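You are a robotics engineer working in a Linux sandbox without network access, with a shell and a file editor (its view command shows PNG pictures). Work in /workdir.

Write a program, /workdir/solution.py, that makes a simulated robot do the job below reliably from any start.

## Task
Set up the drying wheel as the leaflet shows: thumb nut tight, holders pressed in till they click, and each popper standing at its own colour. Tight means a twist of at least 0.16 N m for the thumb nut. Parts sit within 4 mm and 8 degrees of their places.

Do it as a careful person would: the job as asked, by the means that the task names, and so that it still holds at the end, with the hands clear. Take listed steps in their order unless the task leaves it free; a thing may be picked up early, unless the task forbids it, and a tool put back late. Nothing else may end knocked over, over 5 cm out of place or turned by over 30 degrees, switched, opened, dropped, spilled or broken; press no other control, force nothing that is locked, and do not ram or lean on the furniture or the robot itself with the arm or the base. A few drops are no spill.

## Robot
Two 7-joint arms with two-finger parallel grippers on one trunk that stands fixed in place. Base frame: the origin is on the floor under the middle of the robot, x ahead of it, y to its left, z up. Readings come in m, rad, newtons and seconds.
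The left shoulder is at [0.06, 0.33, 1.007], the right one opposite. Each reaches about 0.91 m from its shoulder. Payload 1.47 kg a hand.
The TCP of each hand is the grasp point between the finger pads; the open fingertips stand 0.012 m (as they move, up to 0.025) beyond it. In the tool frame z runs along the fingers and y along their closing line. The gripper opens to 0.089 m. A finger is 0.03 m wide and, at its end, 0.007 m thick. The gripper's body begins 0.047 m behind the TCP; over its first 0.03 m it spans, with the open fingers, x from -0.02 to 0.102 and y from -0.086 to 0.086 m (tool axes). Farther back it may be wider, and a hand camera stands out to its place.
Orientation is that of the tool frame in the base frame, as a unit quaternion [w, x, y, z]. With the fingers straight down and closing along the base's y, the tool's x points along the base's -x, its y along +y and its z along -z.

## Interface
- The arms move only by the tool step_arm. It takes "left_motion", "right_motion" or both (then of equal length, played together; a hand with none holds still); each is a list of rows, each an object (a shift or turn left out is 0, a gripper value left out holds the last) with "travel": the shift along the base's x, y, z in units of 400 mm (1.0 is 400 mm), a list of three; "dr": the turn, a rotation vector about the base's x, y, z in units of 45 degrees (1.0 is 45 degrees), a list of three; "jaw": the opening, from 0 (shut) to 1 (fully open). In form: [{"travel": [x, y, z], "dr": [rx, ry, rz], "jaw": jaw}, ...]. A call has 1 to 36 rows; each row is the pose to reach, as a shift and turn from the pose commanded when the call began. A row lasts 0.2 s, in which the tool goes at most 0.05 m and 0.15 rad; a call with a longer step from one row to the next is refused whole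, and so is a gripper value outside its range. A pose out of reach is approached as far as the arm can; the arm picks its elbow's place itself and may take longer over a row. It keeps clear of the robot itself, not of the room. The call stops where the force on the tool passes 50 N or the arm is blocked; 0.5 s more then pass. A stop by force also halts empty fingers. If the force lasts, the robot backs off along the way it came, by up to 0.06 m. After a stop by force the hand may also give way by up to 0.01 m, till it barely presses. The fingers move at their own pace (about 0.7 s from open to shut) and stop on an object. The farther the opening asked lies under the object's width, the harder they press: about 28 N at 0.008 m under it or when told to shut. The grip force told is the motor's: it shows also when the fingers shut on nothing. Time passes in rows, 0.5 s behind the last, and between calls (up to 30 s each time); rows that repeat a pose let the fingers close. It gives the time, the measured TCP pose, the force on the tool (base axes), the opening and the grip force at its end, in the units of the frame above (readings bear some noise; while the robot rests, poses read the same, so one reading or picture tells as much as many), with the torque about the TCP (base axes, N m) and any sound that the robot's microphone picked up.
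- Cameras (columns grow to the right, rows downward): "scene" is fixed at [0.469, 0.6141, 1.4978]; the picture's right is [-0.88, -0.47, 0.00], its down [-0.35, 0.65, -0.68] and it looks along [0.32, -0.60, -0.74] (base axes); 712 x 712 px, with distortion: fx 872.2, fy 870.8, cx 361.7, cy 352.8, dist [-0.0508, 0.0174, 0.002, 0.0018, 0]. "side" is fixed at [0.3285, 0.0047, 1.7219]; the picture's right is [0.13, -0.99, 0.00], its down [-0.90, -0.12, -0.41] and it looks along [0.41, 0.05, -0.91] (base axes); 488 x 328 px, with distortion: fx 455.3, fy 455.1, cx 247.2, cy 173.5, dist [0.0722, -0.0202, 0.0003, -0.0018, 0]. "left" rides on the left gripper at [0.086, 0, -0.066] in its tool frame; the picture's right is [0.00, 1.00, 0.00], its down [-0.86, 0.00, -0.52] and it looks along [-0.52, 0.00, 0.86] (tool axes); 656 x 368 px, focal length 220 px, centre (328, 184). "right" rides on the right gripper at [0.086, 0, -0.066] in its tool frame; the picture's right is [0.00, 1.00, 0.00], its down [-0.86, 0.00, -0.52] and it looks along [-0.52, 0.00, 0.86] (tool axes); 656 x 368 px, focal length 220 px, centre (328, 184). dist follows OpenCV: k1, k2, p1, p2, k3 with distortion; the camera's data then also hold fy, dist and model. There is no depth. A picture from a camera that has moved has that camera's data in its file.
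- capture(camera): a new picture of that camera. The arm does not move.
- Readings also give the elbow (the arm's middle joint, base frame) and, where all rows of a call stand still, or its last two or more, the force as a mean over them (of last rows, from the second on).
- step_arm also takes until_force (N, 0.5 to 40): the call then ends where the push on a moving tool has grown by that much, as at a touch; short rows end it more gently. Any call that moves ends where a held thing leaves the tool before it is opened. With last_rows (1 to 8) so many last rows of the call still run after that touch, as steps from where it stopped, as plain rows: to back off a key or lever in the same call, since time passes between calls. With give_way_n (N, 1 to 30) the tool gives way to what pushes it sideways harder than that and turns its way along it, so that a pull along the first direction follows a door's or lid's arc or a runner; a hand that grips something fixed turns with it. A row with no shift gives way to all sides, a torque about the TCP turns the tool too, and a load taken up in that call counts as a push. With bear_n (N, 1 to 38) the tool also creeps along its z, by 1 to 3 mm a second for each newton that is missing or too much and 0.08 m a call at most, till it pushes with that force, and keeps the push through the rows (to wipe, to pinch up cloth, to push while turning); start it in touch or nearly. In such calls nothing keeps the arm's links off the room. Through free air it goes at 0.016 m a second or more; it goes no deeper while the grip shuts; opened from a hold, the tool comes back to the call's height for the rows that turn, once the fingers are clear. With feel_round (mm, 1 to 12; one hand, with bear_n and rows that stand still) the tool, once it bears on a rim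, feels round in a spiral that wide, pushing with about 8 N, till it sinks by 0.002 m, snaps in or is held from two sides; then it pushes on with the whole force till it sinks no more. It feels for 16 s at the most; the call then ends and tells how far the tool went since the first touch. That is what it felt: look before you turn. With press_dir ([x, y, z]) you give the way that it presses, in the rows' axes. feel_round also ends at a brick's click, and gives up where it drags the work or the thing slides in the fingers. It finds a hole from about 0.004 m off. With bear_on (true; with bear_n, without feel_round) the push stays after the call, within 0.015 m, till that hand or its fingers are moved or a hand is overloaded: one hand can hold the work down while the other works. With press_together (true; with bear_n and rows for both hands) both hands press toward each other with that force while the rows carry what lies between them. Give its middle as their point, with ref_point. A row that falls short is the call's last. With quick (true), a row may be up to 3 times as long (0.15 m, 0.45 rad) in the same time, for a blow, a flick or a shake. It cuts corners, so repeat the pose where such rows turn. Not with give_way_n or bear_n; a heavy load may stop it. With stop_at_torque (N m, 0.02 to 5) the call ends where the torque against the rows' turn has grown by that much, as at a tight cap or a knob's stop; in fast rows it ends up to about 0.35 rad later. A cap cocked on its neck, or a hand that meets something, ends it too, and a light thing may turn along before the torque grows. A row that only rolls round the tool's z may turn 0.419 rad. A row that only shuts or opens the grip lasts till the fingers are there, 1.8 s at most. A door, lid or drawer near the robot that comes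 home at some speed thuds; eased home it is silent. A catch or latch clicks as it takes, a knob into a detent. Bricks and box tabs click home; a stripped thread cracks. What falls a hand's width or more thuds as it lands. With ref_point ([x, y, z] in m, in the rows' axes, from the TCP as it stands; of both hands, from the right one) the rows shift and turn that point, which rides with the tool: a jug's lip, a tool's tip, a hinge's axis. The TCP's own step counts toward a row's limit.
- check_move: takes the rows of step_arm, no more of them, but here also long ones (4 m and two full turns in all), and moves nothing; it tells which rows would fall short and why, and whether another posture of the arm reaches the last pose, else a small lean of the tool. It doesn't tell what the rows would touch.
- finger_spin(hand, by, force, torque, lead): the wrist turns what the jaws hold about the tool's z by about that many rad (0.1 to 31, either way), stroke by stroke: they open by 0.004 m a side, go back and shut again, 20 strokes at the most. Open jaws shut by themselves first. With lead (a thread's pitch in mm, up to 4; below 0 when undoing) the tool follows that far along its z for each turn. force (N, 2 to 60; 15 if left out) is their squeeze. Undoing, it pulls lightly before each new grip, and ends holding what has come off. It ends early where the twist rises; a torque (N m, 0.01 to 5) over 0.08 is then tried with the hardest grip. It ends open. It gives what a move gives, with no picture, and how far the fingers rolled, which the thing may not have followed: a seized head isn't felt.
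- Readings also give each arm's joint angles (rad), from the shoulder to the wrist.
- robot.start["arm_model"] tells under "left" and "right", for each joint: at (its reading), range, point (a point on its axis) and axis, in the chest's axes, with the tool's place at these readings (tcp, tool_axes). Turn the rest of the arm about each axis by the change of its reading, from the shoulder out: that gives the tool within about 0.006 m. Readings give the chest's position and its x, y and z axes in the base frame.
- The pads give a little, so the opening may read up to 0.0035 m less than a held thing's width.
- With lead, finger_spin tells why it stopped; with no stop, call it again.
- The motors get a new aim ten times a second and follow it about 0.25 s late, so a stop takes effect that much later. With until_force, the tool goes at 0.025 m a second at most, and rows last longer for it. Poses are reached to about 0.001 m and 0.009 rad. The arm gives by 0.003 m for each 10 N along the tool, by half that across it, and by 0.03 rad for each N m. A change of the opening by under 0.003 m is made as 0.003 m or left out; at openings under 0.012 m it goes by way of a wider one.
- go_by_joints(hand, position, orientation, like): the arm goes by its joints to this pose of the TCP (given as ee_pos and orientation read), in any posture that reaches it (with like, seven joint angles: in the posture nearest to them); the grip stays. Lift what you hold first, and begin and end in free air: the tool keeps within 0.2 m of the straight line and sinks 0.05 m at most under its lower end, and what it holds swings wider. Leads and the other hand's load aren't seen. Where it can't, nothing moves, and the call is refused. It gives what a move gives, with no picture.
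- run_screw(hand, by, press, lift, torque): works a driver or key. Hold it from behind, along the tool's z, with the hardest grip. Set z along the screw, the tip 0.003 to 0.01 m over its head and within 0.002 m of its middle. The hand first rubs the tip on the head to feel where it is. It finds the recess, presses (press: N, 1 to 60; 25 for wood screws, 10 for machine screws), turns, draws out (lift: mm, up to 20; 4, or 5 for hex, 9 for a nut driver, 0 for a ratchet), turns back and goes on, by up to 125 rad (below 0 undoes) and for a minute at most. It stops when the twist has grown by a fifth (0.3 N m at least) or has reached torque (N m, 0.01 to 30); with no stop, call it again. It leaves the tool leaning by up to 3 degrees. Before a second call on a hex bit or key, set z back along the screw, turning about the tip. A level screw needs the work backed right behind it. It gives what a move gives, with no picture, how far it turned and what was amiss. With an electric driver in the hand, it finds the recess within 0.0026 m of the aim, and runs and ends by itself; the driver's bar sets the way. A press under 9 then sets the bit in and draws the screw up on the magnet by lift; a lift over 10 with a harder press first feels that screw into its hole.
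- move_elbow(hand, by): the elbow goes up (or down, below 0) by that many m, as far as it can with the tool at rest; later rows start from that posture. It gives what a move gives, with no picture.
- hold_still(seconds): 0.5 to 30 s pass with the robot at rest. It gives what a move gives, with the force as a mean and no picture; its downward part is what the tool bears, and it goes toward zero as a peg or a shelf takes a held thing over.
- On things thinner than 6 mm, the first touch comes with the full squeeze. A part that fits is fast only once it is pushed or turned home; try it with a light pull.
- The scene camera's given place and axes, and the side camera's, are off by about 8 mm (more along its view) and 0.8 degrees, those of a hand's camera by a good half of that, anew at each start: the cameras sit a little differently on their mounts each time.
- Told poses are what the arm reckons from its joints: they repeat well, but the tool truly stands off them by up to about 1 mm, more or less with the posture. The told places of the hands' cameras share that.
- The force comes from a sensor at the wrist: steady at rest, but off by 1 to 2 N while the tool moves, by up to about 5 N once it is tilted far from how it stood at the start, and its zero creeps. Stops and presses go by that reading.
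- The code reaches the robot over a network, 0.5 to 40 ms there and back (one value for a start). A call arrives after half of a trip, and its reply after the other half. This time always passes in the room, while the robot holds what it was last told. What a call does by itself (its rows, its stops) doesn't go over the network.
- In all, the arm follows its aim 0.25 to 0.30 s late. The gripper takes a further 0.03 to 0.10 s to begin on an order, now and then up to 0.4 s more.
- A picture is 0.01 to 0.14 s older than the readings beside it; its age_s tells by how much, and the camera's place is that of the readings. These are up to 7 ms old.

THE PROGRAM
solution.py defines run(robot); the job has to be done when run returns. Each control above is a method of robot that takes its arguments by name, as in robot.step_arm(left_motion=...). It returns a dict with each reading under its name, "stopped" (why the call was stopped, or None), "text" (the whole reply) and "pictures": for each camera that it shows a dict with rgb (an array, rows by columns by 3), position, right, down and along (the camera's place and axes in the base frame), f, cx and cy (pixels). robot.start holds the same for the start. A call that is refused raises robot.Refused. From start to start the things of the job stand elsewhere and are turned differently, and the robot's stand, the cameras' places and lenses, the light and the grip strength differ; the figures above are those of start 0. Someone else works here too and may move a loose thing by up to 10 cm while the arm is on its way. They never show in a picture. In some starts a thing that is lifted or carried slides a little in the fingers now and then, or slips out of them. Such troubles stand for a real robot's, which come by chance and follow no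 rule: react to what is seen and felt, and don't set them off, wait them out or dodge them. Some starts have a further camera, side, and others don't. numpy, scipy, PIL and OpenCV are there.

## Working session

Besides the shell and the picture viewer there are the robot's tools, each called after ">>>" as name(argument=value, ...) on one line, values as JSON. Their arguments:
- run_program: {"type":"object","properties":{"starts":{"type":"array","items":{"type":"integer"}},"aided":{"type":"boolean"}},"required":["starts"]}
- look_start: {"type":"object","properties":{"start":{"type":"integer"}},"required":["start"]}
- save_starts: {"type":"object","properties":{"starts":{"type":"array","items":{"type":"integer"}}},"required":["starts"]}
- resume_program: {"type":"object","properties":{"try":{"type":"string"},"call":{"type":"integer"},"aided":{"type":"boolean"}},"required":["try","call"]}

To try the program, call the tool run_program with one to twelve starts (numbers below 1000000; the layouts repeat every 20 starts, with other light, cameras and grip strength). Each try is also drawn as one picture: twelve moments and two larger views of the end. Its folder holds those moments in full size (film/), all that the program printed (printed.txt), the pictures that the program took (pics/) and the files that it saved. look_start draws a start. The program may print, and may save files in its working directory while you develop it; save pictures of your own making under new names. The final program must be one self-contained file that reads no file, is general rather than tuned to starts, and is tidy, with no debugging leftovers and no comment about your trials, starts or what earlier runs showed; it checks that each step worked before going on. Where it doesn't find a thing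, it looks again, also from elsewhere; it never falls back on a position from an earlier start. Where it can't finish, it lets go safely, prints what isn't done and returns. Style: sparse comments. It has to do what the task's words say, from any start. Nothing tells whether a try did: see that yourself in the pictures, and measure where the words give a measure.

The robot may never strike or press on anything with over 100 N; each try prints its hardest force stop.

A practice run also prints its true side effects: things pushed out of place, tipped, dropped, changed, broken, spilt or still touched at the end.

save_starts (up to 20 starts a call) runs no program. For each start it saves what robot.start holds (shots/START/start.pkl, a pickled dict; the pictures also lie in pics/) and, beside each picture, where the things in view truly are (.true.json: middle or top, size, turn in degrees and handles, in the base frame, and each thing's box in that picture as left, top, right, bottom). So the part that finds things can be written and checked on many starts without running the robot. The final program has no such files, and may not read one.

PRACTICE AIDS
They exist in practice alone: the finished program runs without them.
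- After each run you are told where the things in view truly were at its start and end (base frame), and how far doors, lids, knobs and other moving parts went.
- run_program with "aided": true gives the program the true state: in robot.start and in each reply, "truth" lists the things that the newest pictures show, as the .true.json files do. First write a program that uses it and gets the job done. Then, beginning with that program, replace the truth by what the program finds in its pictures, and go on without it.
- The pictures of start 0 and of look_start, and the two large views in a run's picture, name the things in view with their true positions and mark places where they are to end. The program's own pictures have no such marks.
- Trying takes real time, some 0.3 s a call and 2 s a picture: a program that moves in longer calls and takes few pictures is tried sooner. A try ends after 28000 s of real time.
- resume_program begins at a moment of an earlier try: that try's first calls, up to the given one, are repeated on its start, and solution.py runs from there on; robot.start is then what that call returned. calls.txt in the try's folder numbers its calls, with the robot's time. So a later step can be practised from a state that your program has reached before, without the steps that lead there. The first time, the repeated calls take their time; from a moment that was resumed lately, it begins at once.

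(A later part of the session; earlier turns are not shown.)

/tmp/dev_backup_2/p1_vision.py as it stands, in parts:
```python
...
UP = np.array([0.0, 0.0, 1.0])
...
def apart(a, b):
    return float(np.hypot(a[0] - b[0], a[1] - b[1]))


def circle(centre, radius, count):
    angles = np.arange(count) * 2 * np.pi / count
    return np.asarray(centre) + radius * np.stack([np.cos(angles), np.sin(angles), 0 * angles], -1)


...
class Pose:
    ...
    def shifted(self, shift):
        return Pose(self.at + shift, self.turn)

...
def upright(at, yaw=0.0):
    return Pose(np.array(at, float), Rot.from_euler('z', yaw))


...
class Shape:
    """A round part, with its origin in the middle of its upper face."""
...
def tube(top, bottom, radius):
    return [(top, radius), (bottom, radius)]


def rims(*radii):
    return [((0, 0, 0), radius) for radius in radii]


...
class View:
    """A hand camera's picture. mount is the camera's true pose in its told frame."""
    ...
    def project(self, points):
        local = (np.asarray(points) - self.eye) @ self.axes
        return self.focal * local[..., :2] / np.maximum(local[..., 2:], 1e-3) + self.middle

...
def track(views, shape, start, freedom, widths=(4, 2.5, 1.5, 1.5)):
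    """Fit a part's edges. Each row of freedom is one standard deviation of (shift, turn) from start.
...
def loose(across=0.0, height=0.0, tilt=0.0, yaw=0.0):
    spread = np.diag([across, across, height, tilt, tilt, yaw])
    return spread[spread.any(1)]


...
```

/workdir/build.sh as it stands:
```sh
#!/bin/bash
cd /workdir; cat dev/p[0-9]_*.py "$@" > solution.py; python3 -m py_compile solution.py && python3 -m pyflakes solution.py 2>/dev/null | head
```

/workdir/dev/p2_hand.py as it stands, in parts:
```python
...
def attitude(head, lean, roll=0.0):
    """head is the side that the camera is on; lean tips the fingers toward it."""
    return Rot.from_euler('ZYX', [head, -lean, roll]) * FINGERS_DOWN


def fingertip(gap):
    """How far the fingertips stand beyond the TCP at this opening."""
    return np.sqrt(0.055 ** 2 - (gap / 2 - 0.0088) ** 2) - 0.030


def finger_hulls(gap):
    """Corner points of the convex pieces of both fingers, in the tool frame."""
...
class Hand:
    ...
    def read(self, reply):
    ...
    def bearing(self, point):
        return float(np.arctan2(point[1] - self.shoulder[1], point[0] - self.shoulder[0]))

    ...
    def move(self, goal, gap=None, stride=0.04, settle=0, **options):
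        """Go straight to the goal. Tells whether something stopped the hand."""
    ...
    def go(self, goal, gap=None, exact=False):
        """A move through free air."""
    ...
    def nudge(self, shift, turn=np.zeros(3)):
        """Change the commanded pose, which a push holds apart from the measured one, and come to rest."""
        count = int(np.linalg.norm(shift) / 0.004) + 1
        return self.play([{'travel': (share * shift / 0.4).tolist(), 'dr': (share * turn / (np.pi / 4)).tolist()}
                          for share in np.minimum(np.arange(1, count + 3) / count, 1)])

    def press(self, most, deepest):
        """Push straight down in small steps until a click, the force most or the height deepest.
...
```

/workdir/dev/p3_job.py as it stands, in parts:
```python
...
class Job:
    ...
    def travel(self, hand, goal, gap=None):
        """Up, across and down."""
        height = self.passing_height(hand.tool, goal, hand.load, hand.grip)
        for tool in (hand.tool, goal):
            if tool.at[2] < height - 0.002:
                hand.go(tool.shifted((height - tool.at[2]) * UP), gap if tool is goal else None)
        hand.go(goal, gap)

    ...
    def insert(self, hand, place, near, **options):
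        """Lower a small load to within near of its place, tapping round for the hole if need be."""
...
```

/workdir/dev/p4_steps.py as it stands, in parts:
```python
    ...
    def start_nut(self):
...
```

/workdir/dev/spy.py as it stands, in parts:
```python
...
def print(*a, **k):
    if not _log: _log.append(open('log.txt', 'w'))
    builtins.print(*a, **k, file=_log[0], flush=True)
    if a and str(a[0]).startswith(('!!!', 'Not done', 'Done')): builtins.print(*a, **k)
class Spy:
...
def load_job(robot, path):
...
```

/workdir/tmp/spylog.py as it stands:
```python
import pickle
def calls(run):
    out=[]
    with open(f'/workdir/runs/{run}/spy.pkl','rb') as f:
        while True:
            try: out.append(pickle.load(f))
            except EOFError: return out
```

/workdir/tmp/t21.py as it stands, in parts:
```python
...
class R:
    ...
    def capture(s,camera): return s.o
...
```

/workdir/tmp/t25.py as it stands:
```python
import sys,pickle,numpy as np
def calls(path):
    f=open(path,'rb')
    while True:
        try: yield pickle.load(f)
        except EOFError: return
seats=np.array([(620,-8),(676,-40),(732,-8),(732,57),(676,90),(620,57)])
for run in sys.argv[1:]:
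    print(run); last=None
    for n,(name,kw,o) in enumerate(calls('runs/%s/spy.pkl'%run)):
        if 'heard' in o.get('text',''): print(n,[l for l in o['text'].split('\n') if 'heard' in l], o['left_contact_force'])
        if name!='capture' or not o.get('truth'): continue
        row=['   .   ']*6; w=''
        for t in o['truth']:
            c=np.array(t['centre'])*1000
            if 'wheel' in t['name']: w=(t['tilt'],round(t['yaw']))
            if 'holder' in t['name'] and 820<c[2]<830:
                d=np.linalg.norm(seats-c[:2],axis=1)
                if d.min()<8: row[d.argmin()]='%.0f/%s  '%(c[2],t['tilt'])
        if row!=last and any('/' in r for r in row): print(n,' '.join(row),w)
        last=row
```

```bash
cd /workdir; awk '/=== mount_collar/{f=1} f' runs/026_start20/log.txt | cut -c1-260 | head -16; echo; awk '/=== start_nut/{f=1} f' runs/026_start22/log.txt | cut -c1-260 | head -34; grep -B12 -A3 "does not click" runs/026_start21/log.txt | cut -c1-220
```

```text
=== mount_collar call 59
PLAN clamp collar [595.7, -109.2, 756.6] -> [676.2, 26.8, 843.9] cost 0.96 left [4.0, 0.7, -26.2]
CAL left [1.8, 2.6, -7.5] [0.2, 0.7, 0.2] wheel [676.6, 26.3, 818.3] -178.8 white [1.0662 1.0009 0.9329]
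  #76 follow clamp collar False met 0.00 [595.7, -109.2, 755.0] d [0.0, 0.0, 0.0] yaw 0.0 tilt 0.0
PLAN clamp collar [596.8, -17.8, 756.4] -> [676.2, 26.8, 843.9] cost 5.28 left [8.0, 27.1, -26.2]
  #81 l 118.3 {} [0.5972, -0.0266, 0.8365] F [-2.8, 0.6, 4.4] M [0.1, 0.08, 0.06] gap 0.0425 stopped in row 4 (left hand): the force on the tool passed its limit at 57 N (the readings are from after the stop); the commanded pose is now the measured one ['stops
  TRUTH [('eel', 676, 25, 825, -85, 4), ('lar', 597, -19, 753, -88, 0), ('nut', 596, -185, 757, -90, 0)]
  TRUTH [('eel', 676, 25, 825, -85, 4), ('lar', 597, -19, 753, -88, 0), ('nut', 596, -185, 757, -90, 0)]
SAVED trouble83 call 83
!!! Trouble: the left hand was stopped on its way
=== mount_collar call 83
PLAN clamp collar [596.8, -17.8, 756.4] -> [676.6, 26.3, 842.3] cost 5.28 left [8.0, 27.1, -26.2]
  #84 l 119.6 {} [0.5979, -0.0269, 0.8963] F [0.2, 0.2, 0.2] M [-0.03, 0.05, -0.01] gap 0.046  ['stops so far: 1, the hardest at 57 N']
  #85 l 120.5 {} [0.594, -0.0187, 0.8978] F [0.2, 0.2, -0.1] M [-0.02, 0.04, 0.0] gap 0.0411  ['stops so far: 1, the hardest at 57 N']
  #86 l 121.9 {} [0.5977, -0.0264, 0.8368] F [-1.5, -1.8, 4.4] M [0.18, 0.06, 0.03] gap 0.0455 stopped in row 4 (left hand): the force on the tool passed its limit at 58 N (the readings are from after the stop); the commanded pose is now the measured one ['sto
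  TRUTH [('eel', 676, 25, 824, -86, 4), ('lar', 597, -19, 753, -88, 0), ('nut', 596, -185, 757, -90, 0)]

=== start_nut call 92
PLAN thumb nut [596.9, -185.1, 766.5] -> [675.8, 23.8, 868.4] cost 2.49 left [12.0, -43.8, -26.4]
  #96 follow thumb nut True met 0.49 [595.6, -186.2, 766.4] d [-1.3, -1.1, -0.1] yaw 0.0 tilt 0.0
  #100 follow thumb nut True met 0.59 [595.5, -186.6, 766.5] d [-0.1, -0.4, 0.0] yaw 0.0 tilt 0.0
  #106 load thumb nut met 0.41 d(tool) [0.0, -0.4, -0.1] rot [0.0, -0.0, 0.0] gap 0.032 ('ERR', [-0.2, -1.4, 1.5], 1)
  #106 follow wheel True met 0.98 [675.8, 23.4, 820.3] d [-0.1, -0.2, -0.0] yaw 179.1 tilt 0.4
  #109 l 150.8 {'until_force': 3} [0.6716, 0.0259, 0.8831] F [0.5, 0.7, 0.0] M [-0.1, 0.07, 0.01] gap 0.032 TOUCH 6 
  lower -> -0.1
  #112 follow thumb nut True met 0.55 [673.5, 24.2, 864.7] d [-2.3, 0.1, -3.4] yaw -26.3 tilt 0.4
  TRUTH [('eel', 676, 25, 823, -91, 0), ('lar', 676, 25, 839, -117, 0), ('nut', 676, 25, 859, -71, 0)]
  TRUTH [('eel', 676, 25, 823, -91, 0), ('lar', 676, 25, 839, -117, 0), ('nut', 676, 25, 859, -71, 0)]
SAVED trouble114 call 114
!!! Trouble: the thumb nut does not sit in its place
=== start_nut call 114
PLAN thumb nut [673.5, 24.2, 864.7] -> [675.7, 23.7, 868.3] cost 0.26 left [0.0, -26.5, -26.4]
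  #118 follow thumb nut True met 0.46 [672.6, 25.0, 864.8] d [-0.8, 0.7, 0.1] yaw -26.3 tilt 0.4
  #122 follow thumb nut True met 0.51 [672.8, 24.8, 865.4] d [0.2, -0.2, 0.6] yaw -26.3 tilt 0.4
  #127 load thumb nut met 0.47 d(tool) [0.0, -0.1, -0.2] rot [-0.0, 0.0, -0.0] gap 0.0316 ('ERR', [-3.4, 0.6, -1.5], 0)
  #127 follow wheel True met 0.94 [675.3, 23.7, 820.5] d [-0.5, 0.3, 0.2] yaw 179.0 tilt 0.4
  #130 l 168.9 {'until_force': 3} [0.6751, 0.0236, 0.8782] F [-0.1, 0.8, 0.2] M [-0.1, 0.0, 0.0] gap 0.0316 TOUCH 8 
  lower -> -1.7
  #133 follow thumb nut False met 0.26 [675.2, 23.6, 866.8] d [0.0, 0.0, 0.0] yaw -26.0 tilt 0.6
  TRUTH [('eel', 676, 25, 823, -91, 0), ('lar', 675, 26, 839, -117, 0), ('nut', 723, -3, 827, 179, 180)]
  TRUTH [('eel', 676, 25, 823, -91, 0), ('lar', 675, 26, 839, -117, 0), ('nut', 723, -3, 827, 179, 180)]
SAVED trouble135 call 135
!!! Trouble: the thumb nut does not sit in its place
=== start_nut call 135
PLAN thumb nut [667.0, 148.8, 766.1] -> [675.1, 24.0, 868.5] cost 3.28 left [0.0, -56.6, -26.4]
  #141 follow thumb nut True met 0.44 [664.4, 152.5, 766.2] d [-2.6, 3.7, 0.1] yaw 0.0 tilt 0.0
  #145 follow thumb nut False met 0.00 [664.4, 152.5, 766.2] d [0.0, 0.0, 0.0] yaw 0.0 tilt 0.0
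  TRUTH [('eel', 676, 25, 823, -91, 0), ('lar', 675, 26, 839, -117, 0), ('nut', 723, -3, 827, 179, 180)]
  TRUTH [('eel', 676, 25, 823, -91, 0), ('lar', 675, 26, 839, -117, 0), ('nut', 723, -3, 827, 179, 180)]
SAVED trouble150 call 150
!!! Trouble: the thumb nut is not in sight
=== seat_holder 0 call 331
PLAN holder [586.4, 269.2, 782.7] -> [619.5, -6.6, 842.1] cost 0.48 left [0.0, -46.6, -11.0]
  #335 follow holder True met 0.66 [585.6, 270.6, 782.7] d [-0.8, 1.4, 0.0] yaw 0.0 tilt 0.0
  #339 follow holder True met 0.80 [585.6, 270.4, 782.8] d [-0.0, -0.2, 0.1] yaw 0.0 tilt 0.0
  #345 load holder met 0.87 d(tool) [0.0, -0.3, 0.0] rot [0.0, -0.0, -0.0] gap 0.0179 ('ERR', [-1.1, 0.3, -0.1], 0)
  #345 follow wheel True met 0.99 [676.6, 24.7, 819.6] d [0.1, 0.3, -0.3] yaw 178.3 tilt 0.1
  #348 l 605.5 {'until_force': 3} [0.6191, -0.0074, 0.8545] F [0.2, 0.1, 0.9] M [-0.01, 0.04, 0.01] gap 0.0179 TOUCH 7 
  lower -> 6.1
  #362 l 622.3 {} [0.6201, -0.0086, 0.8436] F [-1.9, 0.5, 2.6] M [0.09, -0.01, 0.09] gap 0.0179 stopped in row 3 (left hand): the arm was blocked (hand on something outside); the commanded pose is now the measured one ['
  TRUTH [('eel', 677, 25, 823, -89, 1), ('lar', 676, 25, 839, -117, 1), ('nut', 676, 25, 851, -68, 0), ('der', 620, 56, 826, -49, 1), ('der', 677, -40, 826, -78, 1), ('der', 676, 89, 827, -81, 1), ('der', 621, -8, 829, -
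  TRUTH [('eel', 677, 25, 823, -89, 1), ('lar', 676, 25, 839, -117, 1), ('nut', 676, 25, 851, -68, 0), ('der', 620, 56, 826, -49, 1), ('der', 678, -40, 826, -78, 1), ('der', 676, 89, 827, -81, 1), ('der', 621, -8, 829, -
SAVED trouble364 call 364
!!! Trouble: a holder does not click
  #365 l 623.5 {} [0.6203, -0.0085, 0.9025] F [0.1, -0.4, -0.8] M [0.05, 0.0, 0.01] gap 0.0179  ['stops so far: 1']
  #366 l 625.9 {} [0.5849, 0.2706, 0.9025] F [-0.1, -0.4, -0.4] M [0.06, -0.03, 0.01] gap 0.0179  ['stops so far: 1']
  #367 l 627.2 {} [0.5864, 0.2697, 0.8093] F [0.0, 0.1, -0.8] M [-0.03, 0.01, 0.01] gap 0.0179  ['stops so far: 1']
```

```bash
cd /workdir; for s in 21 23; do echo "== $s"; grep "lean" runs/026_start$s/log.txt | awk '{k=$1; if(k!=p){printf "\n%s ",k}; p=k; printf "%s:%s%s ",$3,$4,$5}' ; echo; done; python3 tmp/t25.py 026_start21 026_start23
```

```text
== 21

#441 3:[0.8,0.5] 
#473 2:[0.5,-0.1] 
#492 4:[0.8,-0.7] 
#515 1:[0.1,-0.7] 
#539 5:[1.7,-0.3] 
#559 0:[5.2,1.8] 
#562 3:[-0.2,0.2] 2:[-0.3,0.3] 4:[5.5,-3.8] 1:[0.1,0.6] 5:[3.5,-5.5] 0:[5.4,1.6] 
#599 3:[-0.3,0.0] 2:[-0.6,0.3] 4:[0.2,-0.7] 1:[-0.5,0.7] 5:[1.3,-0.5] 0:[7.4,1.3] 
#613 3:[-0.3,-0.1] 2:[-0.4,0.2] 4:[0.3,-0.8] 1:[-0.3,0.6] 5:[1.4,-0.4] 0:[1.4,0.4] 
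== 23

#428 3:[-0.2,0.2] 
#448 2:[-0.6,0.1] 
#468 4:[0.6,0.2] 
#488 1:[-0.1,-0.8] 
#507 5:[1.2,-0.1] 
#527 0:[0.0,0.3] 
#530 3:[-0.3,-0.0] 2:[0.3,0.3] 4:[0.5,-0.1] 1:[0.3,-0.1] 5:[1.3,-0.2] 0:[0.4,0.4] 
026_start21
148 ['heard: snap'] [2.7, -0.7, 14.8]
152    .       .       .    826/0      .       .    (0, -92)
190 ['heard: snap'] [4.2, -2.4, 16.2]
195    .       .    826/0   826/0      .       .    (0, -91)
230 ['heard: snap'] [0.7, -0.2, 15.0]
235    .       .    826/0   826/0   826/0      .    (0, -92)
251    .       .    826/0   826/0   826/1      .    (0, -92)
273 ['heard: snap'] [0.7, 0.2, 23.0]
277    .    826/1   826/0   826/0   826/1      .    (0, -91)
294    .    826/0   826/0   826/0   826/1      .    (0, -91)
316 ['heard: snap'] [-0.9, 0.8, 23.5]
320    .    826/0   826/0   826/0   826/1   826/1   (0, -91)
363 829/1   826/1   827/1   827/1   827/1   826/1   (1, -89)
368    .    826/0   826/0   826/0   826/1   826/1   (0, -90)
400 ['heard: snap'] [1.0, -2.2, 25.5]
405 827/2   826/0   826/0   826/0   826/1   826/1   (0, -90)
421 826/2   826/0   826/0   826/0   826/1   826/1   (0, -90)
473 826/1   826/0   826/0   826/0   826/1   826/0   (0, -90)
539 826/1   826/0   826/0   826/0   826/1   826/1   (0, -90)
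613 826/1   826/0   826/0   826/0   826/0   826/1   (0, -90)
026_start23
192 ['heard: snap'] [1.1, 0.2, 22.1]
196    .       .       .    827/1      .       .    (0, -93)
212    .       .       .    826/0      .       .    (0, -93)
235 ['heard: snap'] [2.6, -1.5, 22.5]
240    .       .    826/0   826/0      .       .    (0, -92)
275 ['heard: snap'] [0.8, -0.2, 12.2]
279    .       .    826/0   826/0   826/0      .    (0, -92)
313 ['heard: snap'] [-0.1, 0.2, 11.3]
317    .    826/1   826/0   826/0   826/0      .    (0, -92)
334    .    826/0   826/0   826/0   826/0      .    (0, -92)
352 ['heard: snap'] [-1.2, 0.3, 13.4]
356    .    826/0   826/0   826/0   826/0   826/0   (0, -92)
372    .    826/0   826/0   826/0   826/0   826/1   (0, -92)
393 ['heard: snap'] [0.0, -1.5, 19.9]
397 826/1   826/0   826/0   826/0   826/0   826/1   (0, -92)
413 826/0   826/0   826/0   826/0   826/0   826/1   (0, -92)
```

```bash
cd /workdir; cat > tmp/t26.py <<'E'
import sys; sys.path.insert(0,'/workdir/tmp')
from spylog import calls
import numpy as np
run,a,b=sys.argv[1],int(sys.argv[2]),int(sys.argv[3])
for n,(name,kw,o) in enumerate(calls(run)):
    if a<=n<=b and name!='capture':
        h=kw.get('hand') or ('left' if 'left_motion' in kw else 'right')
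        print(n,o['t'],np.round(np.array(o[h+'_ee_pos'])*1000,1).tolist(),o[h+'_contact_force'],o[h+'_moment'],o[h+'_finger_gap'],(o['stopped'] or '')[:60],'SNAP' if 'heard' in o['text'] else '')
E
python3 tmp/t26.py 026_start21 346 363; echo; python3 tmp/t26.py 026_start21 392 418; ls runs/026_start22/pics | tail -12
```

```text
346 602.5 [620.0, -6.1, 861.8] [-0.1, -0.2, -0.7] [0.01, -0.02, 0.0] 0.0179  
347 603.5 [618.9, -6.8, 861.6] [0.0, -0.2, -0.8] [0.03, 0.0, 0.01] 0.0179  
348 605.5 [619.1, -7.4, 854.5] [0.2, 0.1, 0.9] [-0.01, 0.04, 0.01] 0.0179 stopped in row 7 (left hand): the force on the tool changed  
349 606.7 [619.0, -7.3, 853.6] [0.2, -0.2, 4.0] [0.04, 0.0, 0.01] 0.0179  
350 607.8 [619.3, -7.8, 852.8] [-1.3, -0.1, 7.4] [0.02, 0.03, 0.02] 0.0179  
351 609.0 [619.4, -7.8, 852.4] [-1.1, 0.1, 10.5] [0.03, 0.06, 0.02] 0.0179  
352 610.2 [619.4, -7.7, 851.8] [-1.5, 0.4, 14.1] [0.06, 0.03, 0.03] 0.0179  
353 611.3 [619.4, -7.8, 850.3] [-1.1, 0.3, 16.5] [0.08, 0.04, 0.04] 0.0179  
354 612.5 [619.6, -8.1, 850.0] [-0.9, -0.4, 20.0] [0.06, 0.04, 0.02] 0.0179  
355 613.6 [619.8, -8.2, 849.8] [-1.1, -0.2, 23.0] [0.05, 0.02, 0.03] 0.0179  
356 614.8 [620.4, -8.6, 847.8] [0.5, -0.7, 24.1] [0.02, 0.0, 0.01] 0.0179  
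357 616.0 [620.4, -8.5, 846.2] [0.9, -0.5, 25.9] [0.03, 0.01, 0.0] 0.0179  
358 617.1 [619.8, -8.2, 843.5] [0.5, -1.5, 27.1] [0.04, -0.14, 0.05] 0.0179  
359 618.3 [619.8, -8.2, 843.5] [-1.6, -0.5, 31.4] [0.16, -0.21, 0.19] 0.0179  
360 619.5 [619.8, -8.1, 843.4] [-1.8, -0.1, 35.2] [0.22, -0.2, 0.16] 0.0179  
361 620.6 [619.8, -8.4, 843.2] [-2.9, 0.5, 39.6] [0.28, -0.24, 0.06] 0.0179  
362 622.3 [620.1, -8.6, 843.6] [-1.9, 0.5, 2.6] [0.09, -0.01, 0.09] 0.0179 stopped in row 3 (left hand): the arm was blocked (hand on s 

392 657.7 [620.1, -7.9, 853.0] [-1.9, 0.9, 7.4] [0.1, 0.11, 0.02] 0.0179  
393 658.9 [619.8, -7.9, 852.5] [-3.4, 0.6, 10.9] [0.1, 0.07, 0.02] 0.0179  
394 660.0 [620.3, -8.6, 852.2] [-2.6, 0.8, 13.9] [0.1, 0.11, 0.03] 0.0179  
395 661.2 [620.4, -8.7, 850.8] [-3.0, 0.2, 16.5] [0.07, 0.1, 0.04] 0.0179  
396 662.4 [620.5, -8.7, 850.6] [-2.9, 0.4, 19.9] [0.09, 0.09, 0.03] 0.0179  
397 663.5 [620.9, -8.9, 850.2] [-2.2, 0.3, 22.8] [0.05, 0.07, 0.03] 0.0179  
398 664.7 [621.5, -9.0, 848.7] [-1.2, -0.6, 24.3] [-0.01, 0.03, 0.01] 0.0179  
399 665.9 [621.5, -8.9, 847.0] [1.1, -1.7, 25.7] [-0.01, 0.0, -0.02] 0.0179  
400 667.0 [621.0, -8.9, 843.7] [1.0, -2.2, 25.5] [0.07, -0.15, 0.04] 0.0179  SNAP
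401 669.4 [620.4, -8.2, 845.1] [0.0, 0.1, -1.7] [0.04, 0.07, 0.05] 0.0179  
402 670.5 [619.7, -6.9, 845.7] [-0.2, -0.2, -2.3] [0.0, 0.02, 0.02] 0.0179  
403 671.7 [619.7, -7.0, 845.7] [-0.1, -0.3, -0.5] [0.03, -0.02, 0.01] 0.0359  
404 672.7 [619.8, -6.8, 876.3] [0.1, -0.1, -0.1] [-0.01, 0.02, 0.01] 0.0359  
406 673.9 [632.3, -9.9, 873.7] [0.0, -0.1, -0.3] [0.0, 0.0, 0.02] 0.0057  
407 674.8 [632.3, -9.9, 874.6] [0.2, -0.3, -0.5] [0.03, 0.02, 0.01] 0.0057  
408 677.2 [631.9, -10.2, 865.6] [0.2, -0.2, 0.8] [0.04, 0.01, 0.02] 0.0057 stopped in row 9 (left hand): the force on the tool changed  
409 678.3 [632.0, -10.3, 865.3] [-1.2, -0.4, 4.1] [0.09, 0.07, 0.03] 0.0057  
410 679.5 [632.5, -10.5, 865.1] [-0.8, 0.8, 7.9] [0.13, 0.11, 0.03] 0.0057  
411 680.6 [632.6, -10.3, 864.9] [-1.0, 0.2, 11.3] [0.11, 0.16, 0.02] 0.0057  
412 681.8 [632.5, -10.4, 864.7] [-0.8, -0.2, 14.6] [0.12, 0.17, 0.02] 0.0057  
413 683.0 [632.7, -10.5, 864.4] [-0.7, 0.9, 19.0] [0.09, 0.27, 0.02] 0.0057  
414 684.1 [632.6, -10.5, 864.3] [-0.6, 1.0, 22.5] [0.1, 0.29, 0.02] 0.0057  
415 686.3 [632.2, -9.7, 866.4] [-0.1, 0.0, -0.2] [-0.01, -0.02, 0.01] 0.0057  
416 687.9 [632.8, -10.3, 886.9] [0.1, -0.2, -0.5] [0.02, 0.02, 0.01] 0.0057  
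417 688.8 [631.8, -9.9, 885.8] [0.0, -0.4, -0.4] [0.05, -0.01, 0.01] 0.0057  
418 689.9 [632.6, -10.1, 903.7] [0.0, -0.2, -0.6] [0.02, -0.01, 0.0] 0.0057  
178_scene.json
178_scene.png
179_left.json
179_left.png
181_left.json
181_left.png
182_scene.json
182_scene.png
183_left.json
183_left.png
184_left.json
184_left.png
```

```bash
cd /workdir; grep -n "SAVED seat_holder" runs/026_start21/log.txt; cat > dev/exp4.py <<'E'
def run(robot):
    robot.start = {**pickle.load(open('/workdir/shots/1/start.pkl','rb')), **robot.hold_still(seconds=0.5)}
    job = load_job(Spy(robot), '/workdir/runs/026_start21/seat_holder0.job')
    h = job.busy
    def show(tag):
        o = job.robot.capture(camera='left'); print('!!!', tag, [(*np.round(np.array(t['centre'])*1000).astype(int).tolist(), t['tilt']) for t in o['truth'] if ('holder' in t['name'] and t['centre'][0] < 0.69) or 'motor' in t['name'] or 'wheel' in t['name']])
    show('start')
    for seat, lean, dh, f in ((0, 0.2, 0, 20), (5, 0.2, 0, 20), (0, 0.2, 1.2, 20), (5, 0.2, 1.2, 20), (4, 0.2, 0, 44)):
        p = job.seated[seat].pose.at
        turn = attitude(h.bearing(p) + dh, lean); gap = 0.006
        tool = Pose(p - turn.apply((-0.015, 0, fingertip(gap))), turn)
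        job.travel(h, tool.shifted(0.01 * UP), gap); h.go(tool.shifted(0.008 * UP), exact=True)
        h.move(tool.shifted(-0.005 * UP), stride=0.0016, settle=2, until_force=3)
        if f > 30:
            for k in range(13):
                o = h.nudge(-0.0035 * UP); print('!!!', h.tool.at, h.force, o['stopped'])
                if h.force[2] > 25: show('load')
                if h.force[2] > 42 or o['stopped']: break
        else:
            h.clicked = False; h.press(f, tool.at[2] - 0.005)
        for _ in range(2): h.move(tool.shifted(0.02 * UP), stride=0.005, settle=1)
        show((seat, lean, dh))
E
./build.sh dev/spy.py dev/exp4.py; python3 - <<'E'
import cv2
im=cv2.imread('/workdir/runs/026_start22/pics/179_left.png'); print(im.shape)
import glob
fs=sorted(glob.glob('/workdir/runs/026_start22/pics/*_left.png')); print([f[-12:-9] for f in fs])
E
```

```text
56:SAVED seat_holder3 call 165
68:SAVED seat_holder2 call 207
80:SAVED seat_holder4 call 247
92:SAVED seat_holder1 call 290
104:SAVED seat_holder5 call 331
176:SAVED seat_holder0 call 417
(368, 656, 3)
['000', '077', '080', '082', '084', '087', '089', '093', '097', '104', '112', '116', '121', '127', '134', '136', '140', '144', '150', '157', '159', '162', '165', '170', '173', '175', '177', '179', '181', '183', '184']
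```

>>> resume_program(try="026_start21", call=417, aided=true)

```text
start 21: the program ran to its end; ended at 796 s after 92 calls; force stops 0; side effects: none; picture: runs/027_start21/film.png
truly, at the start (base frame, m): turner motor middle [0.676, 0.025, 0.801], turned -90.0 degrees; drying wheel middle [0.756, -0.155, 0.761], turned -150.0 degrees; clamp collar middle [0.596, -0.11, 0.753], turned -90.0 degrees; popper middle [0.741, 0.215, 0.806], turned 60.0 degrees; popper middle [0.811, 0.27, 0.806], turned 85.0 degrees; popper middle [0.741, 0.16, 0.806], turned 110.0 degrees; popper middle [0.811, 0.16, 0.806], turned 60.0 degrees; popper middle [0.811, 0.215, 0.806], turned 85.0 degrees; popper middle [0.741, 0.27, 0.806], turned 110.0 degrees; thumb nut middle [0.596, -0.185, 0.757], turned -90.0 degrees; lure holder middle [0.656, 0.27, 0.768], turned -90.0 degrees; lure holder middle [0.656, 0.215, 0.768], turned -90.0 degrees; lure holder middle [0.656, 0.16, 0.768], turned -90.0 degrees; lure holder middle [0.586, 0.27, 0.768], turned -90.0 degrees; lure holder middle [0.586, 0.215, 0.768], turned -90.0 degrees; lure holder middle [0.586, 0.16, 0.768], turned -90.0 degrees
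truly, at the end (base frame, m): turner motor middle [0.677, 0.024, 0.801], turned -90.0 degrees; drying wheel middle [0.677, 0.024, 0.823], turned -94.0 degrees; clamp collar middle [0.678, 0.024, 0.839], turned -119.0 degrees; popper middle [0.741, 0.215, 0.806], turned 60.0 degrees; popper middle [0.811, 0.27, 0.806], turned 85.0 degrees; popper middle [0.741, 0.16, 0.806], turned 110.0 degrees; popper middle [0.811, 0.16, 0.806], turned 60.0 degrees; popper middle [0.811, 0.215, 0.806], turned 85.0 degrees; popper middle [0.741, 0.27, 0.806], turned 110.0 degrees; thumb nut middle [0.677, 0.024, 0.851], turned -68.0 degrees; lure holder middle [0.624, 0.06, 0.826], turned -53.0 degrees; lure holder middle [0.673, -0.041, 0.826], turned -83.0 degrees; lure holder middle [0.682, 0.089, 0.826], turned -82.0 degrees; lure holder middle [0.619, -0.005, 0.826], turned -55.0 degrees; lure holder middle [0.736, 0.052, 0.826], turned -80.0 degrees; lure holder middle [0.731, -0.013, 0.826], turned -120.0 degrees
!!! start [(676, 25, 801, 0), (676, 25, 823, 0), (620, 58, 826, 1), (676, -40, 826, 0), (676, 90, 826, 1), (620, -7, 826, 2)]
!!! (0, 0.2, 0) [(677, 25, 801, 0), (676, 25, 823, 0), (620, 57, 826, 1), (677, -40, 826, 0), (676, 90, 826, 1), (620, -8, 826, 0)]
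!!! (5, 0.2, 0) [(677, 25, 801, 0), (676, 25, 823, 0), (620, 57, 826, 0), (677, -40, 826, 0), (676, 90, 826, 1), (620, -8, 826, 0)]
!!! (0, 0.2, 1.2) [(677, 25, 801, 0), (676, 25, 823, 0), (620, 57, 826, 0), (677, -40, 826, 0), (676, 90, 826, 1), (621, -8, 826, 0)]
!!! (5, 0.2, 1.2) [(677, 25, 801, 0), (677, 25, 823, 0), (620, 56, 826, 0), (678, -40, 826, 0), (676, 90, 826, 0), (621, -9, 826, 0)]
!!! [0.6865 0.0869 0.8674] [-0.6  0.7  4.2] None
!!! [0.6868 0.0869 0.8672] [-1.1  1.7  8.1] None
!!! [0.6872 0.0871 0.867 ] [-2.4  2.3 11.3] None
!!! [0.6878 0.087  0.8667] [-3.   2.4 14.7] None
!!! [0.6887 0.0871 0.8666] [-3.9  3.1 18.2] None
!!! [0.6895 0.087  0.866 ] [-4.7  4.4 22.1] None
!!! [0.6902 0.0869 0.866 ] [-4.4  4.4 25.5] None
!!! load [(677, 24, 801, 0), (677, 25, 823, 2), (622, 60, 826, 2), (674, -40, 829, 2), (680, 90, 824, 2), (619, -5, 828, 2)]
!!! [0.6911 0.0867 0.8658] [-4.4  4.2 28.5] None
!!! load [(677, 24, 801, 0), (677, 25, 823, 2), (622, 60, 826, 2), (673, -40, 829, 2), (681, 89, 824, 2), (619, -4, 828, 2)]
!!! [0.6917 0.0865 0.8657] [-4.8  4.3 31.9] None
!!! load [(677, 24, 801, 0), (677, 24, 823, 2), (623, 61, 826, 2), (672, -40, 829, 2), (682, 89, 824, 3), (618, -4, 828, 2)]
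!!! [0.6927 0.0863 0.8654] [-6.2  5.2 36.2] None
!!! load [(677, 24, 801, 0), (677, 24, 823, 3), (623, 61, 825, 3), (671, -40, 830, 3), (683, 89, 824, 3), (618, -3, 828, 3)]
!!! [0.6934 0.086  0.8652] [-6.8  5.5 39.6] None
!!! load [(677, 24, 801, 0), (677, 24, 823, 3), (624, 62, 825, 3), (671, -40, 830, 3), (683, 89, 824, 3), (618, -3, 828, 3)]
!!! [0.6943 0.0858 0.8676] [-3.6  0.8  4.5] stopped in row 3 (left hand): the arm was blocked (hand on something outside); the commanded pose is now the measured one
!!! (4, 0.2, 0) [(677, 24, 801, 0), (677, 24, 823, 0), (624, 60, 826, 0), (673, -41, 826, 0), (682, 89, 826, 1), (619, -5, 826, 0)]
```

```bash
cd /workdir; python3 - <<'E'
import cv2,numpy as np
g=lambda n:cv2.imread('/workdir/runs/026_start22/pics/%s_left.png'%n)
ims=[cv2.resize(g(n)[60:330,150:510],None,fx=2,fy=2,interpolation=cv2.INTER_CUBIC) for n in ('134','157')]
cv2.imwrite('tmp/a.png',np.hstack(ims))
E
```

```text
(no output)
```

View /workdir/tmp/a.png

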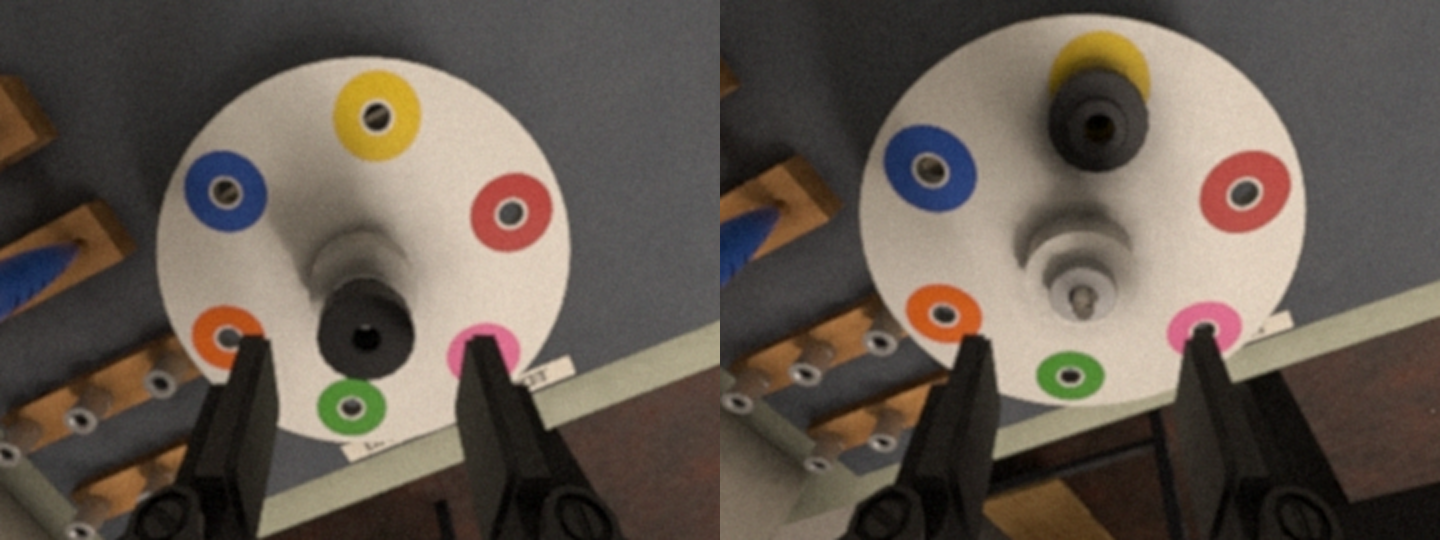

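```bash
cd /workdir; python3 tmp/t26.py 024_start17 268 281; echo; python3 tmp/t26.py 019_start0 140 152; python3 - <<'E'
import sys; sys.path.insert(0,'/workdir/tmp')
from spylog import calls
c=calls('026_start22')
for t in c[134][2]['truth']: print({k:v for k,v in t.items()})
c=calls('024_start17')
for n in range(274,282):
    if c[n][0]!='capture': print(n,[l for l in c[n][2]['text'].split('\n') if not l.startswith(('t:','left_','right_','chest'))])
E
```

```text
268 494.3 [618.8, 56.4, 903.0] [0.3, 0.0, 0.3] [0.02, 0.06, 0.0] 0.0356  
269 496.2 [585.9, 270.2, 903.1] [0.3, 0.0, 0.3] [0.01, 0.07, 0.0] 0.0356  
270 497.6 [586.1, 269.6, 819.8] [0.6, 0.1, 0.4] [-0.01, 0.1, 0.0] 0.0356  
272 498.7 [587.5, 269.4, 821.0] [0.3, 0.0, 0.3] [0.01, 0.06, 0.0] 0.0356  
273 499.6 [586.4, 269.2, 820.1] [0.5, 0.0, 0.1] [0.01, 0.09, 0.0] 0.0356  
274 501.8 [586.4, 269.4, 790.5] [0.3, 0.0, 0.2] [0.02, 0.06, 0.01] 0.0356  
276 502.9 [586.5, 269.3, 790.7] [0.4, -0.2, 0.6] [0.02, 0.07, 0.0] 0.018  
277 504.2 [586.9, 269.4, 815.9] [0.3, 0.2, 0.2] [-0.02, 0.06, 0.0] 0.018  
278 505.6 [587.2, 269.5, 903.6] [0.6, 0.1, -0.1] [0.0, 0.1, 0.0] 0.018  
279 506.7 [601.3, 150.4, 902.9] [1.1, 0.7, -0.3] [-0.08, 0.16, 0.0] 0.0 stopped in row 4 (left hand): the held thing left the tool;  SNAP

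140 358.6 [581.8, 213.9, 912.1] [-0.2, -0.9, -0.5] [0.11, -0.07, 0.05] 0.036  
141 360.0 [580.6, 215.1, 823.2] [-0.4, -0.7, -0.2] [0.09, -0.08, 0.04] 0.036  
143 361.3 [582.1, 214.5, 823.6] [-0.6, -0.6, -0.4] [0.09, -0.1, 0.04] 0.036  
144 362.3 [581.4, 215.2, 823.2] [-0.4, -0.8, -0.4] [0.11, -0.07, 0.04] 0.036  
145 364.5 [581.4, 215.3, 793.0] [-0.4, -0.9, -0.4] [0.13, -0.09, 0.05] 0.036  
147 365.8 [581.5, 215.3, 793.1] [-0.5, -0.7, -0.3] [0.13, -0.11, 0.05] 0.018  
148 367.1 [581.5, 214.4, 818.4] [-0.7, -0.7, -0.8] [0.1, -0.12, 0.04] 0.018  
149 368.6 [581.0, 214.5, 922.2] [-0.4, -0.7, -0.9] [0.1, -0.09, 0.05] 0.018  
150 370.1 [666.5, 87.0, 920.8] [-0.5, -0.6, -0.7] [0.08, -0.1, 0.03] 0.0 stopped in row 5 (left hand): the held thing left the tool;  SNAP
{'name': 'turner motor', 'centre': [0.675, 0.025, 0.801], 'size': [0.11, 0.11, 0.103], 'yaw': -90.0, 'tilt': 0, 'foot_top_z': [0.749, 0.852]}
{'name': 'drying wheel', 'centre': [0.676, 0.025, 0.823], 'size': [0.17, 0.17, 0.024], 'yaw': -91.0, 'tilt': 0, 'foot_top_z': [0.811, 0.835]}
{'name': 'clamp collar', 'centre': [0.675, 0.026, 0.839], 'size': [0.024, 0.024, 0.008], 'yaw': -117.0, 'tilt': 0, 'foot_top_z': [0.835, 0.843]}
{'name': 'popper', 'centre': [0.741, 0.215, 0.806], 'size': [0.022, 0.022, 0.106], 'yaw': 60.0, 'tilt': 0, 'foot_top_z': [0.753, 0.859]}
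{'name': 'popper', 'centre': [0.811, 0.27, 0.806], 'size': [0.022, 0.022, 0.106], 'yaw': 85.0, 'tilt': 0, 'foot_top_z': [0.753, 0.859]}
{'name': 'popper', 'centre': [0.741, 0.16, 0.806], 'size': [0.022, 0.022, 0.106], 'yaw': 110.0, 'tilt': 0, 'foot_top_z': [0.753, 0.859]}
{'name': 'popper', 'centre': [0.811, 0.16, 0.806], 'size': [0.022, 0.022, 0.106], 'yaw': 60.0, 'tilt': 0, 'foot_top_z': [0.753, 0.859]}
{'name': 'popper', 'centre': [0.811, 0.215, 0.806], 'size': [0.022, 0.022, 0.106], 'yaw': 85.0, 'tilt': 0, 'foot_top_z': [0.753, 0.859]}
{'name': 'popper', 'centre': [0.741, 0.27, 0.806], 'size': [0.022, 0.022, 0.106], 'yaw': 110.0, 'tilt': 0, 'foot_top_z': [0.753, 0.859]}
{'name': 'thumb nut', 'centre': [0.723, -0.003, 0.827], 'size': [0.032, 0.032, 0.016], 'yaw': 179.0, 'tilt': 180, 'foot_top_z': [0.819, 0.835]}
{'name': 'lure holder', 'centre': [0.656, 0.27, 0.768], 'size': [0.018, 0.018, 0.03], 'yaw': -90.0, 'tilt': 0, 'foot_top_z': [0.753, 0.783]}
{'name': 'lure holder', 'centre': [0.656, 0.215, 0.768], 'size': [0.018, 0.018, 0.03], 'yaw': -90.0, 'tilt': 0, 'foot_top_z': [0.753, 0.783]}
{'name': 'lure holder', 'centre': [0.656, 0.16, 0.768], 'size': [0.018, 0.018, 0.03], 'yaw': -90.0, 'tilt': 0, 'foot_top_z': [0.753, 0.783]}
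{'name': 'lure holder', 'centre': [0.586, 0.27, 0.768], 'size': [0.018, 0.018, 0.03], 'yaw': -90.0, 'tilt': 0, 'foot_top_z': [0.753, 0.783]}
{'name': 'lure holder', 'centre': [0.586, 0.215, 0.768], 'size': [0.018, 0.018, 0.03], 'yaw': -90.0, 'tilt': 0, 'foot_top_z': [0.753, 0.783]}
{'name': 'lure holder', 'centre': [0.586, 0.16, 0.768], 'size': [0.018, 0.018, 0.03], 'yaw': -90.0, 'tilt': 0, 'foot_top_z': [0.753, 0.783]}
274 ["left joints allow a turn about the tool's z of: [2.967, -4.363]"]
276 ["left joints allow a turn about the tool's z of: [2.967, -4.363]"]
277 ["left joints allow a turn about the tool's z of: [2.967, -4.363]"]
278 ["left joints allow a turn about the tool's z of: [2.443, -3.84]"]
279 ["left joints allow a turn about the tool's z of: [3.316, -3.84]", 'heard: thud', 'stopped in row 4 (left hand): the held thing left the tool; the commanded pose is now the measured one']
```

```bash
cd /workdir; cat > tmp/t27.py <<'E'
import sys,pickle,json,numpy as np,cv2
sys.path.insert(0,'/workdir/tmp')
from spylog import calls
G={}; exec(''.join(open('/workdir/dev/'+f).read() for f in ('p1_vision.py','p2_hand.py')),G)
globals().update({k:v for k,v in G.items() if not k.startswith('__')})
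c=calls('026_start22'); st=pickle.load(open('/workdir/runs/026_start22/trouble135.job','rb'))
m=st['hands'][1][0]; mount=Pose(m[0],Rot.from_quat(m[1]))
out=[]
for n,(name,kw,o) in enumerate(c):
    if name=='capture' and kw['camera']=='left' and n>=132 and len(out)<8:
        v=View(o['pictures']['left'],mount,np.ones(3),[])
        p=v.project(np.array([0.723,-0.003,0.827]))
        if not (30<p[0]<620 and 30<p[1]<340): continue
        im=np.clip((v.rgb/255)**0.5*255,0,255).astype(np.uint8); x,y=int(p[0])-30,int(p[1])-30
        im=cv2.resize(im[y:y+60,x:x+60],None,fx=6,fy=6,interpolation=cv2.INTER_CUBIC)
        for z,r in ((0.819,0.016),(0.831,0.016),(0.835,0.010),(0.835,0.0048)):
            for q in v.project(circle((0.723,-0.003,z),r,16)): cv2.circle(im,tuple(((q-(x,y)+0.5)*6).astype(int)),1,(255,0,0),-1)
        out.append(im); print(n,v.eye)
cv2.imwrite('/workdir/tmp/a.png',np.vstack([np.hstack(out[:4]),np.hstack((out[4:]+out)[:4])])[...,::-1])
E
python3 tmp/t27.py
```

```text
133 [ 0.75790104 -0.01496843  0.96800066]
135 [ 0.75790047 -0.01496815  0.96779903]
138 [0.6829546  0.0237147  1.01443002]
148 [0.67138055 0.15297896 1.00234158]
150 [0.67148053 0.15307957 1.00244097]
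152 [0.67158142 0.1530769  1.00233823]
154 [0.67178156 0.15347609 1.00233823]
156 [0.67198134 0.15397762 1.00243789]
```

View /workdir/tmp/a.png

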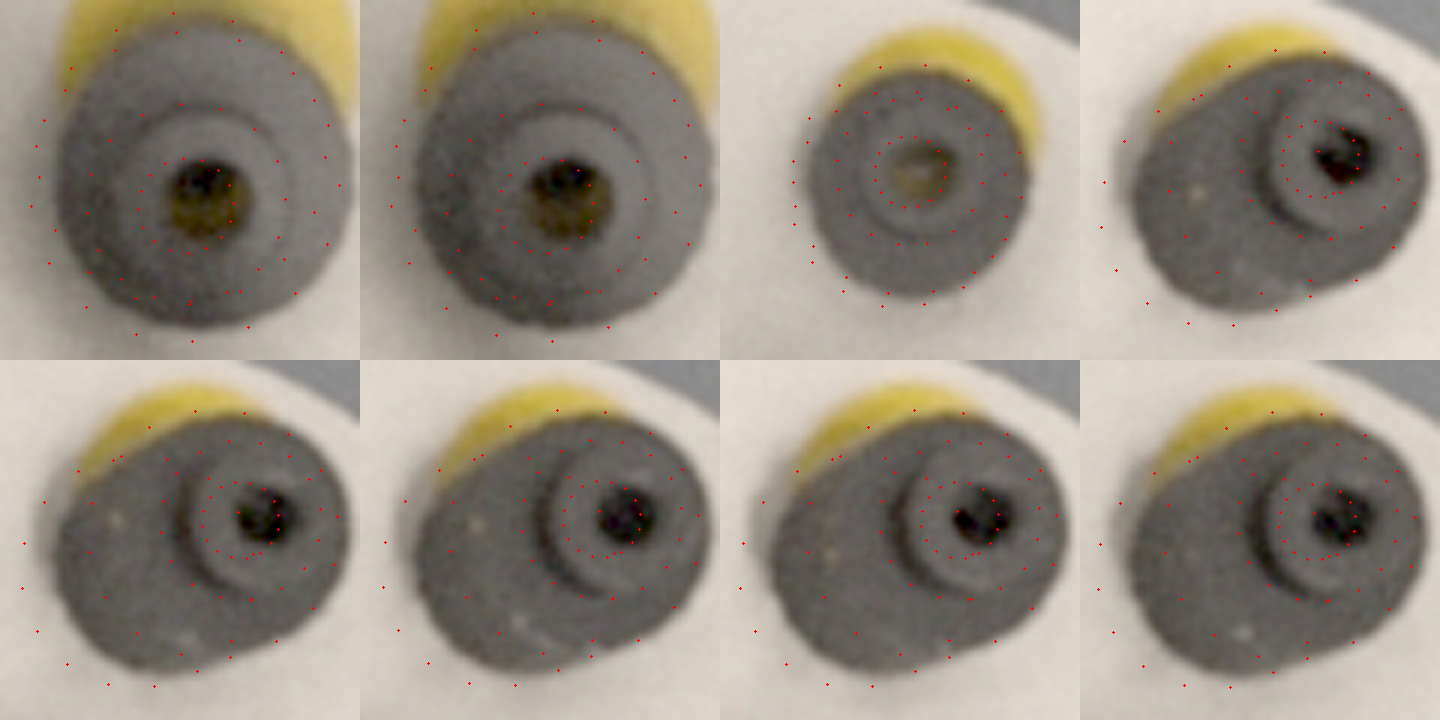

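```bash
cd /workdir; cat > tmp/t28.py <<'E'
import sys,pickle,numpy as np,cv2,itertools
sys.path.insert(0,'/workdir/tmp')
from spylog import calls
G={}; exec(''.join(open('/workdir/dev/'+f).read() for f in ('p1_vision.py','p2_hand.py')),G)
globals().update({k:v for k,v in G.items() if not k.startswith('__')})
data={'thumb nut':[],'clamp collar':[]}
for run in ['024_start%d'%s for s in (12,13,14,15,16,17,18,19)]+['026_start21','026_start23']:
    st=pickle.load(open('/workdir/runs/%s/start_nut.job'%run,'rb')); m=st['hands'][1][0]; mount=Pose(m[0],Rot.from_quat(m[1]))
    n0=0
    for n,(name,kw,o) in enumerate(calls(run)):
        if n>330: break
        if name=='capture' and kw['camera']=='left':
            w,x,y,z=o['left_orientation']; tool=Pose(np.array(o['left_ee_pos']),Rot.from_quat([x,y,z,w]))
            for t in o['truth']:
                if t['name'] in data and apart(t['centre'],tool.at)<0.012 and t['centre'][2]<0.77 and tool.at[2]<0.82:
                    v=View(o['pictures']['left'],mount,st['hands'][1][1],[tool(h) for h in finger_hulls(o['left_finger_gap'])])
                    data[t['name']].append((v,upright((*t['centre'][:2],t['foot_top_z'][1]))))
print({k:len(v) for k,v in data.items()})
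def test(name,shape):
    r=[track([v],shape,p,loose(0.002,0.002),(4,2.5,1.5,1.5)) for v,p in data[name][:24]]
    d=np.array([a[0].at-p.at for a,(v,p) in zip(r,data[name])])*1000
    return 'met %.3f'%np.mean([a[1] for a in r]),d.mean(0).round(2),d.std(0).round(2)
for R,hole,h in [(0.0157,0.0048,0.016),(0.0157,0.0048,0.012),(0.016,0.0048,0.012),(0.016,0.0043,0.012),(0.016,0.004,0.012),(0.016,0.0043,0.010),(0.016,0.0043,0.011),(0.016,0.0043,0.013),(0.0157,0.0043,0.011)]:
    print(R,hole,h,test('thumb nut',Shape('n',rims(R,hole),[tube(0,-h,R)],rest=0)))
for R,hole in [(0.0118,0.0045),(0.012,0.0045),(0.012,0.005),(0.0118,0.005),(0.012,0.0055),(0.0115,0.005)]:
    print(R,hole,test('clamp collar',Shape('n',rims(R,hole),[tube(0,-0.008,R)],rest=0)))
ims=[]
for k in data:
    row=[]
    for v,p in data[k][1:12:2]:
        q=v.project(p.at); x,y=int(q[0])-40,int(q[1])-45
        row.append(cv2.resize(np.clip((v.rgb[y:y+80,x:x+80]/255)**0.5*255,0,255).astype(np.uint8),None,fx=3,fy=3,interpolation=cv2.INTER_CUBIC))
    ims.append(np.hstack(row))
cv2.imwrite('/workdir/tmp/a.png',np.vstack(ims)[...,::-1])
E
python3 tmp/t28.py
```

```text
Traceback (most recent call last):
  File "/workdir/tmp/t28.py", line 13, in <module>
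    w,x,y,z=o['left_orientation']; tool=Pose(np.array(o['left_ee_pos']),Rot.from_quat([x,y,z,w]))
            ~^^^^^^^^^^^^^^^^^^^^
KeyError: 'left_orientation'
```

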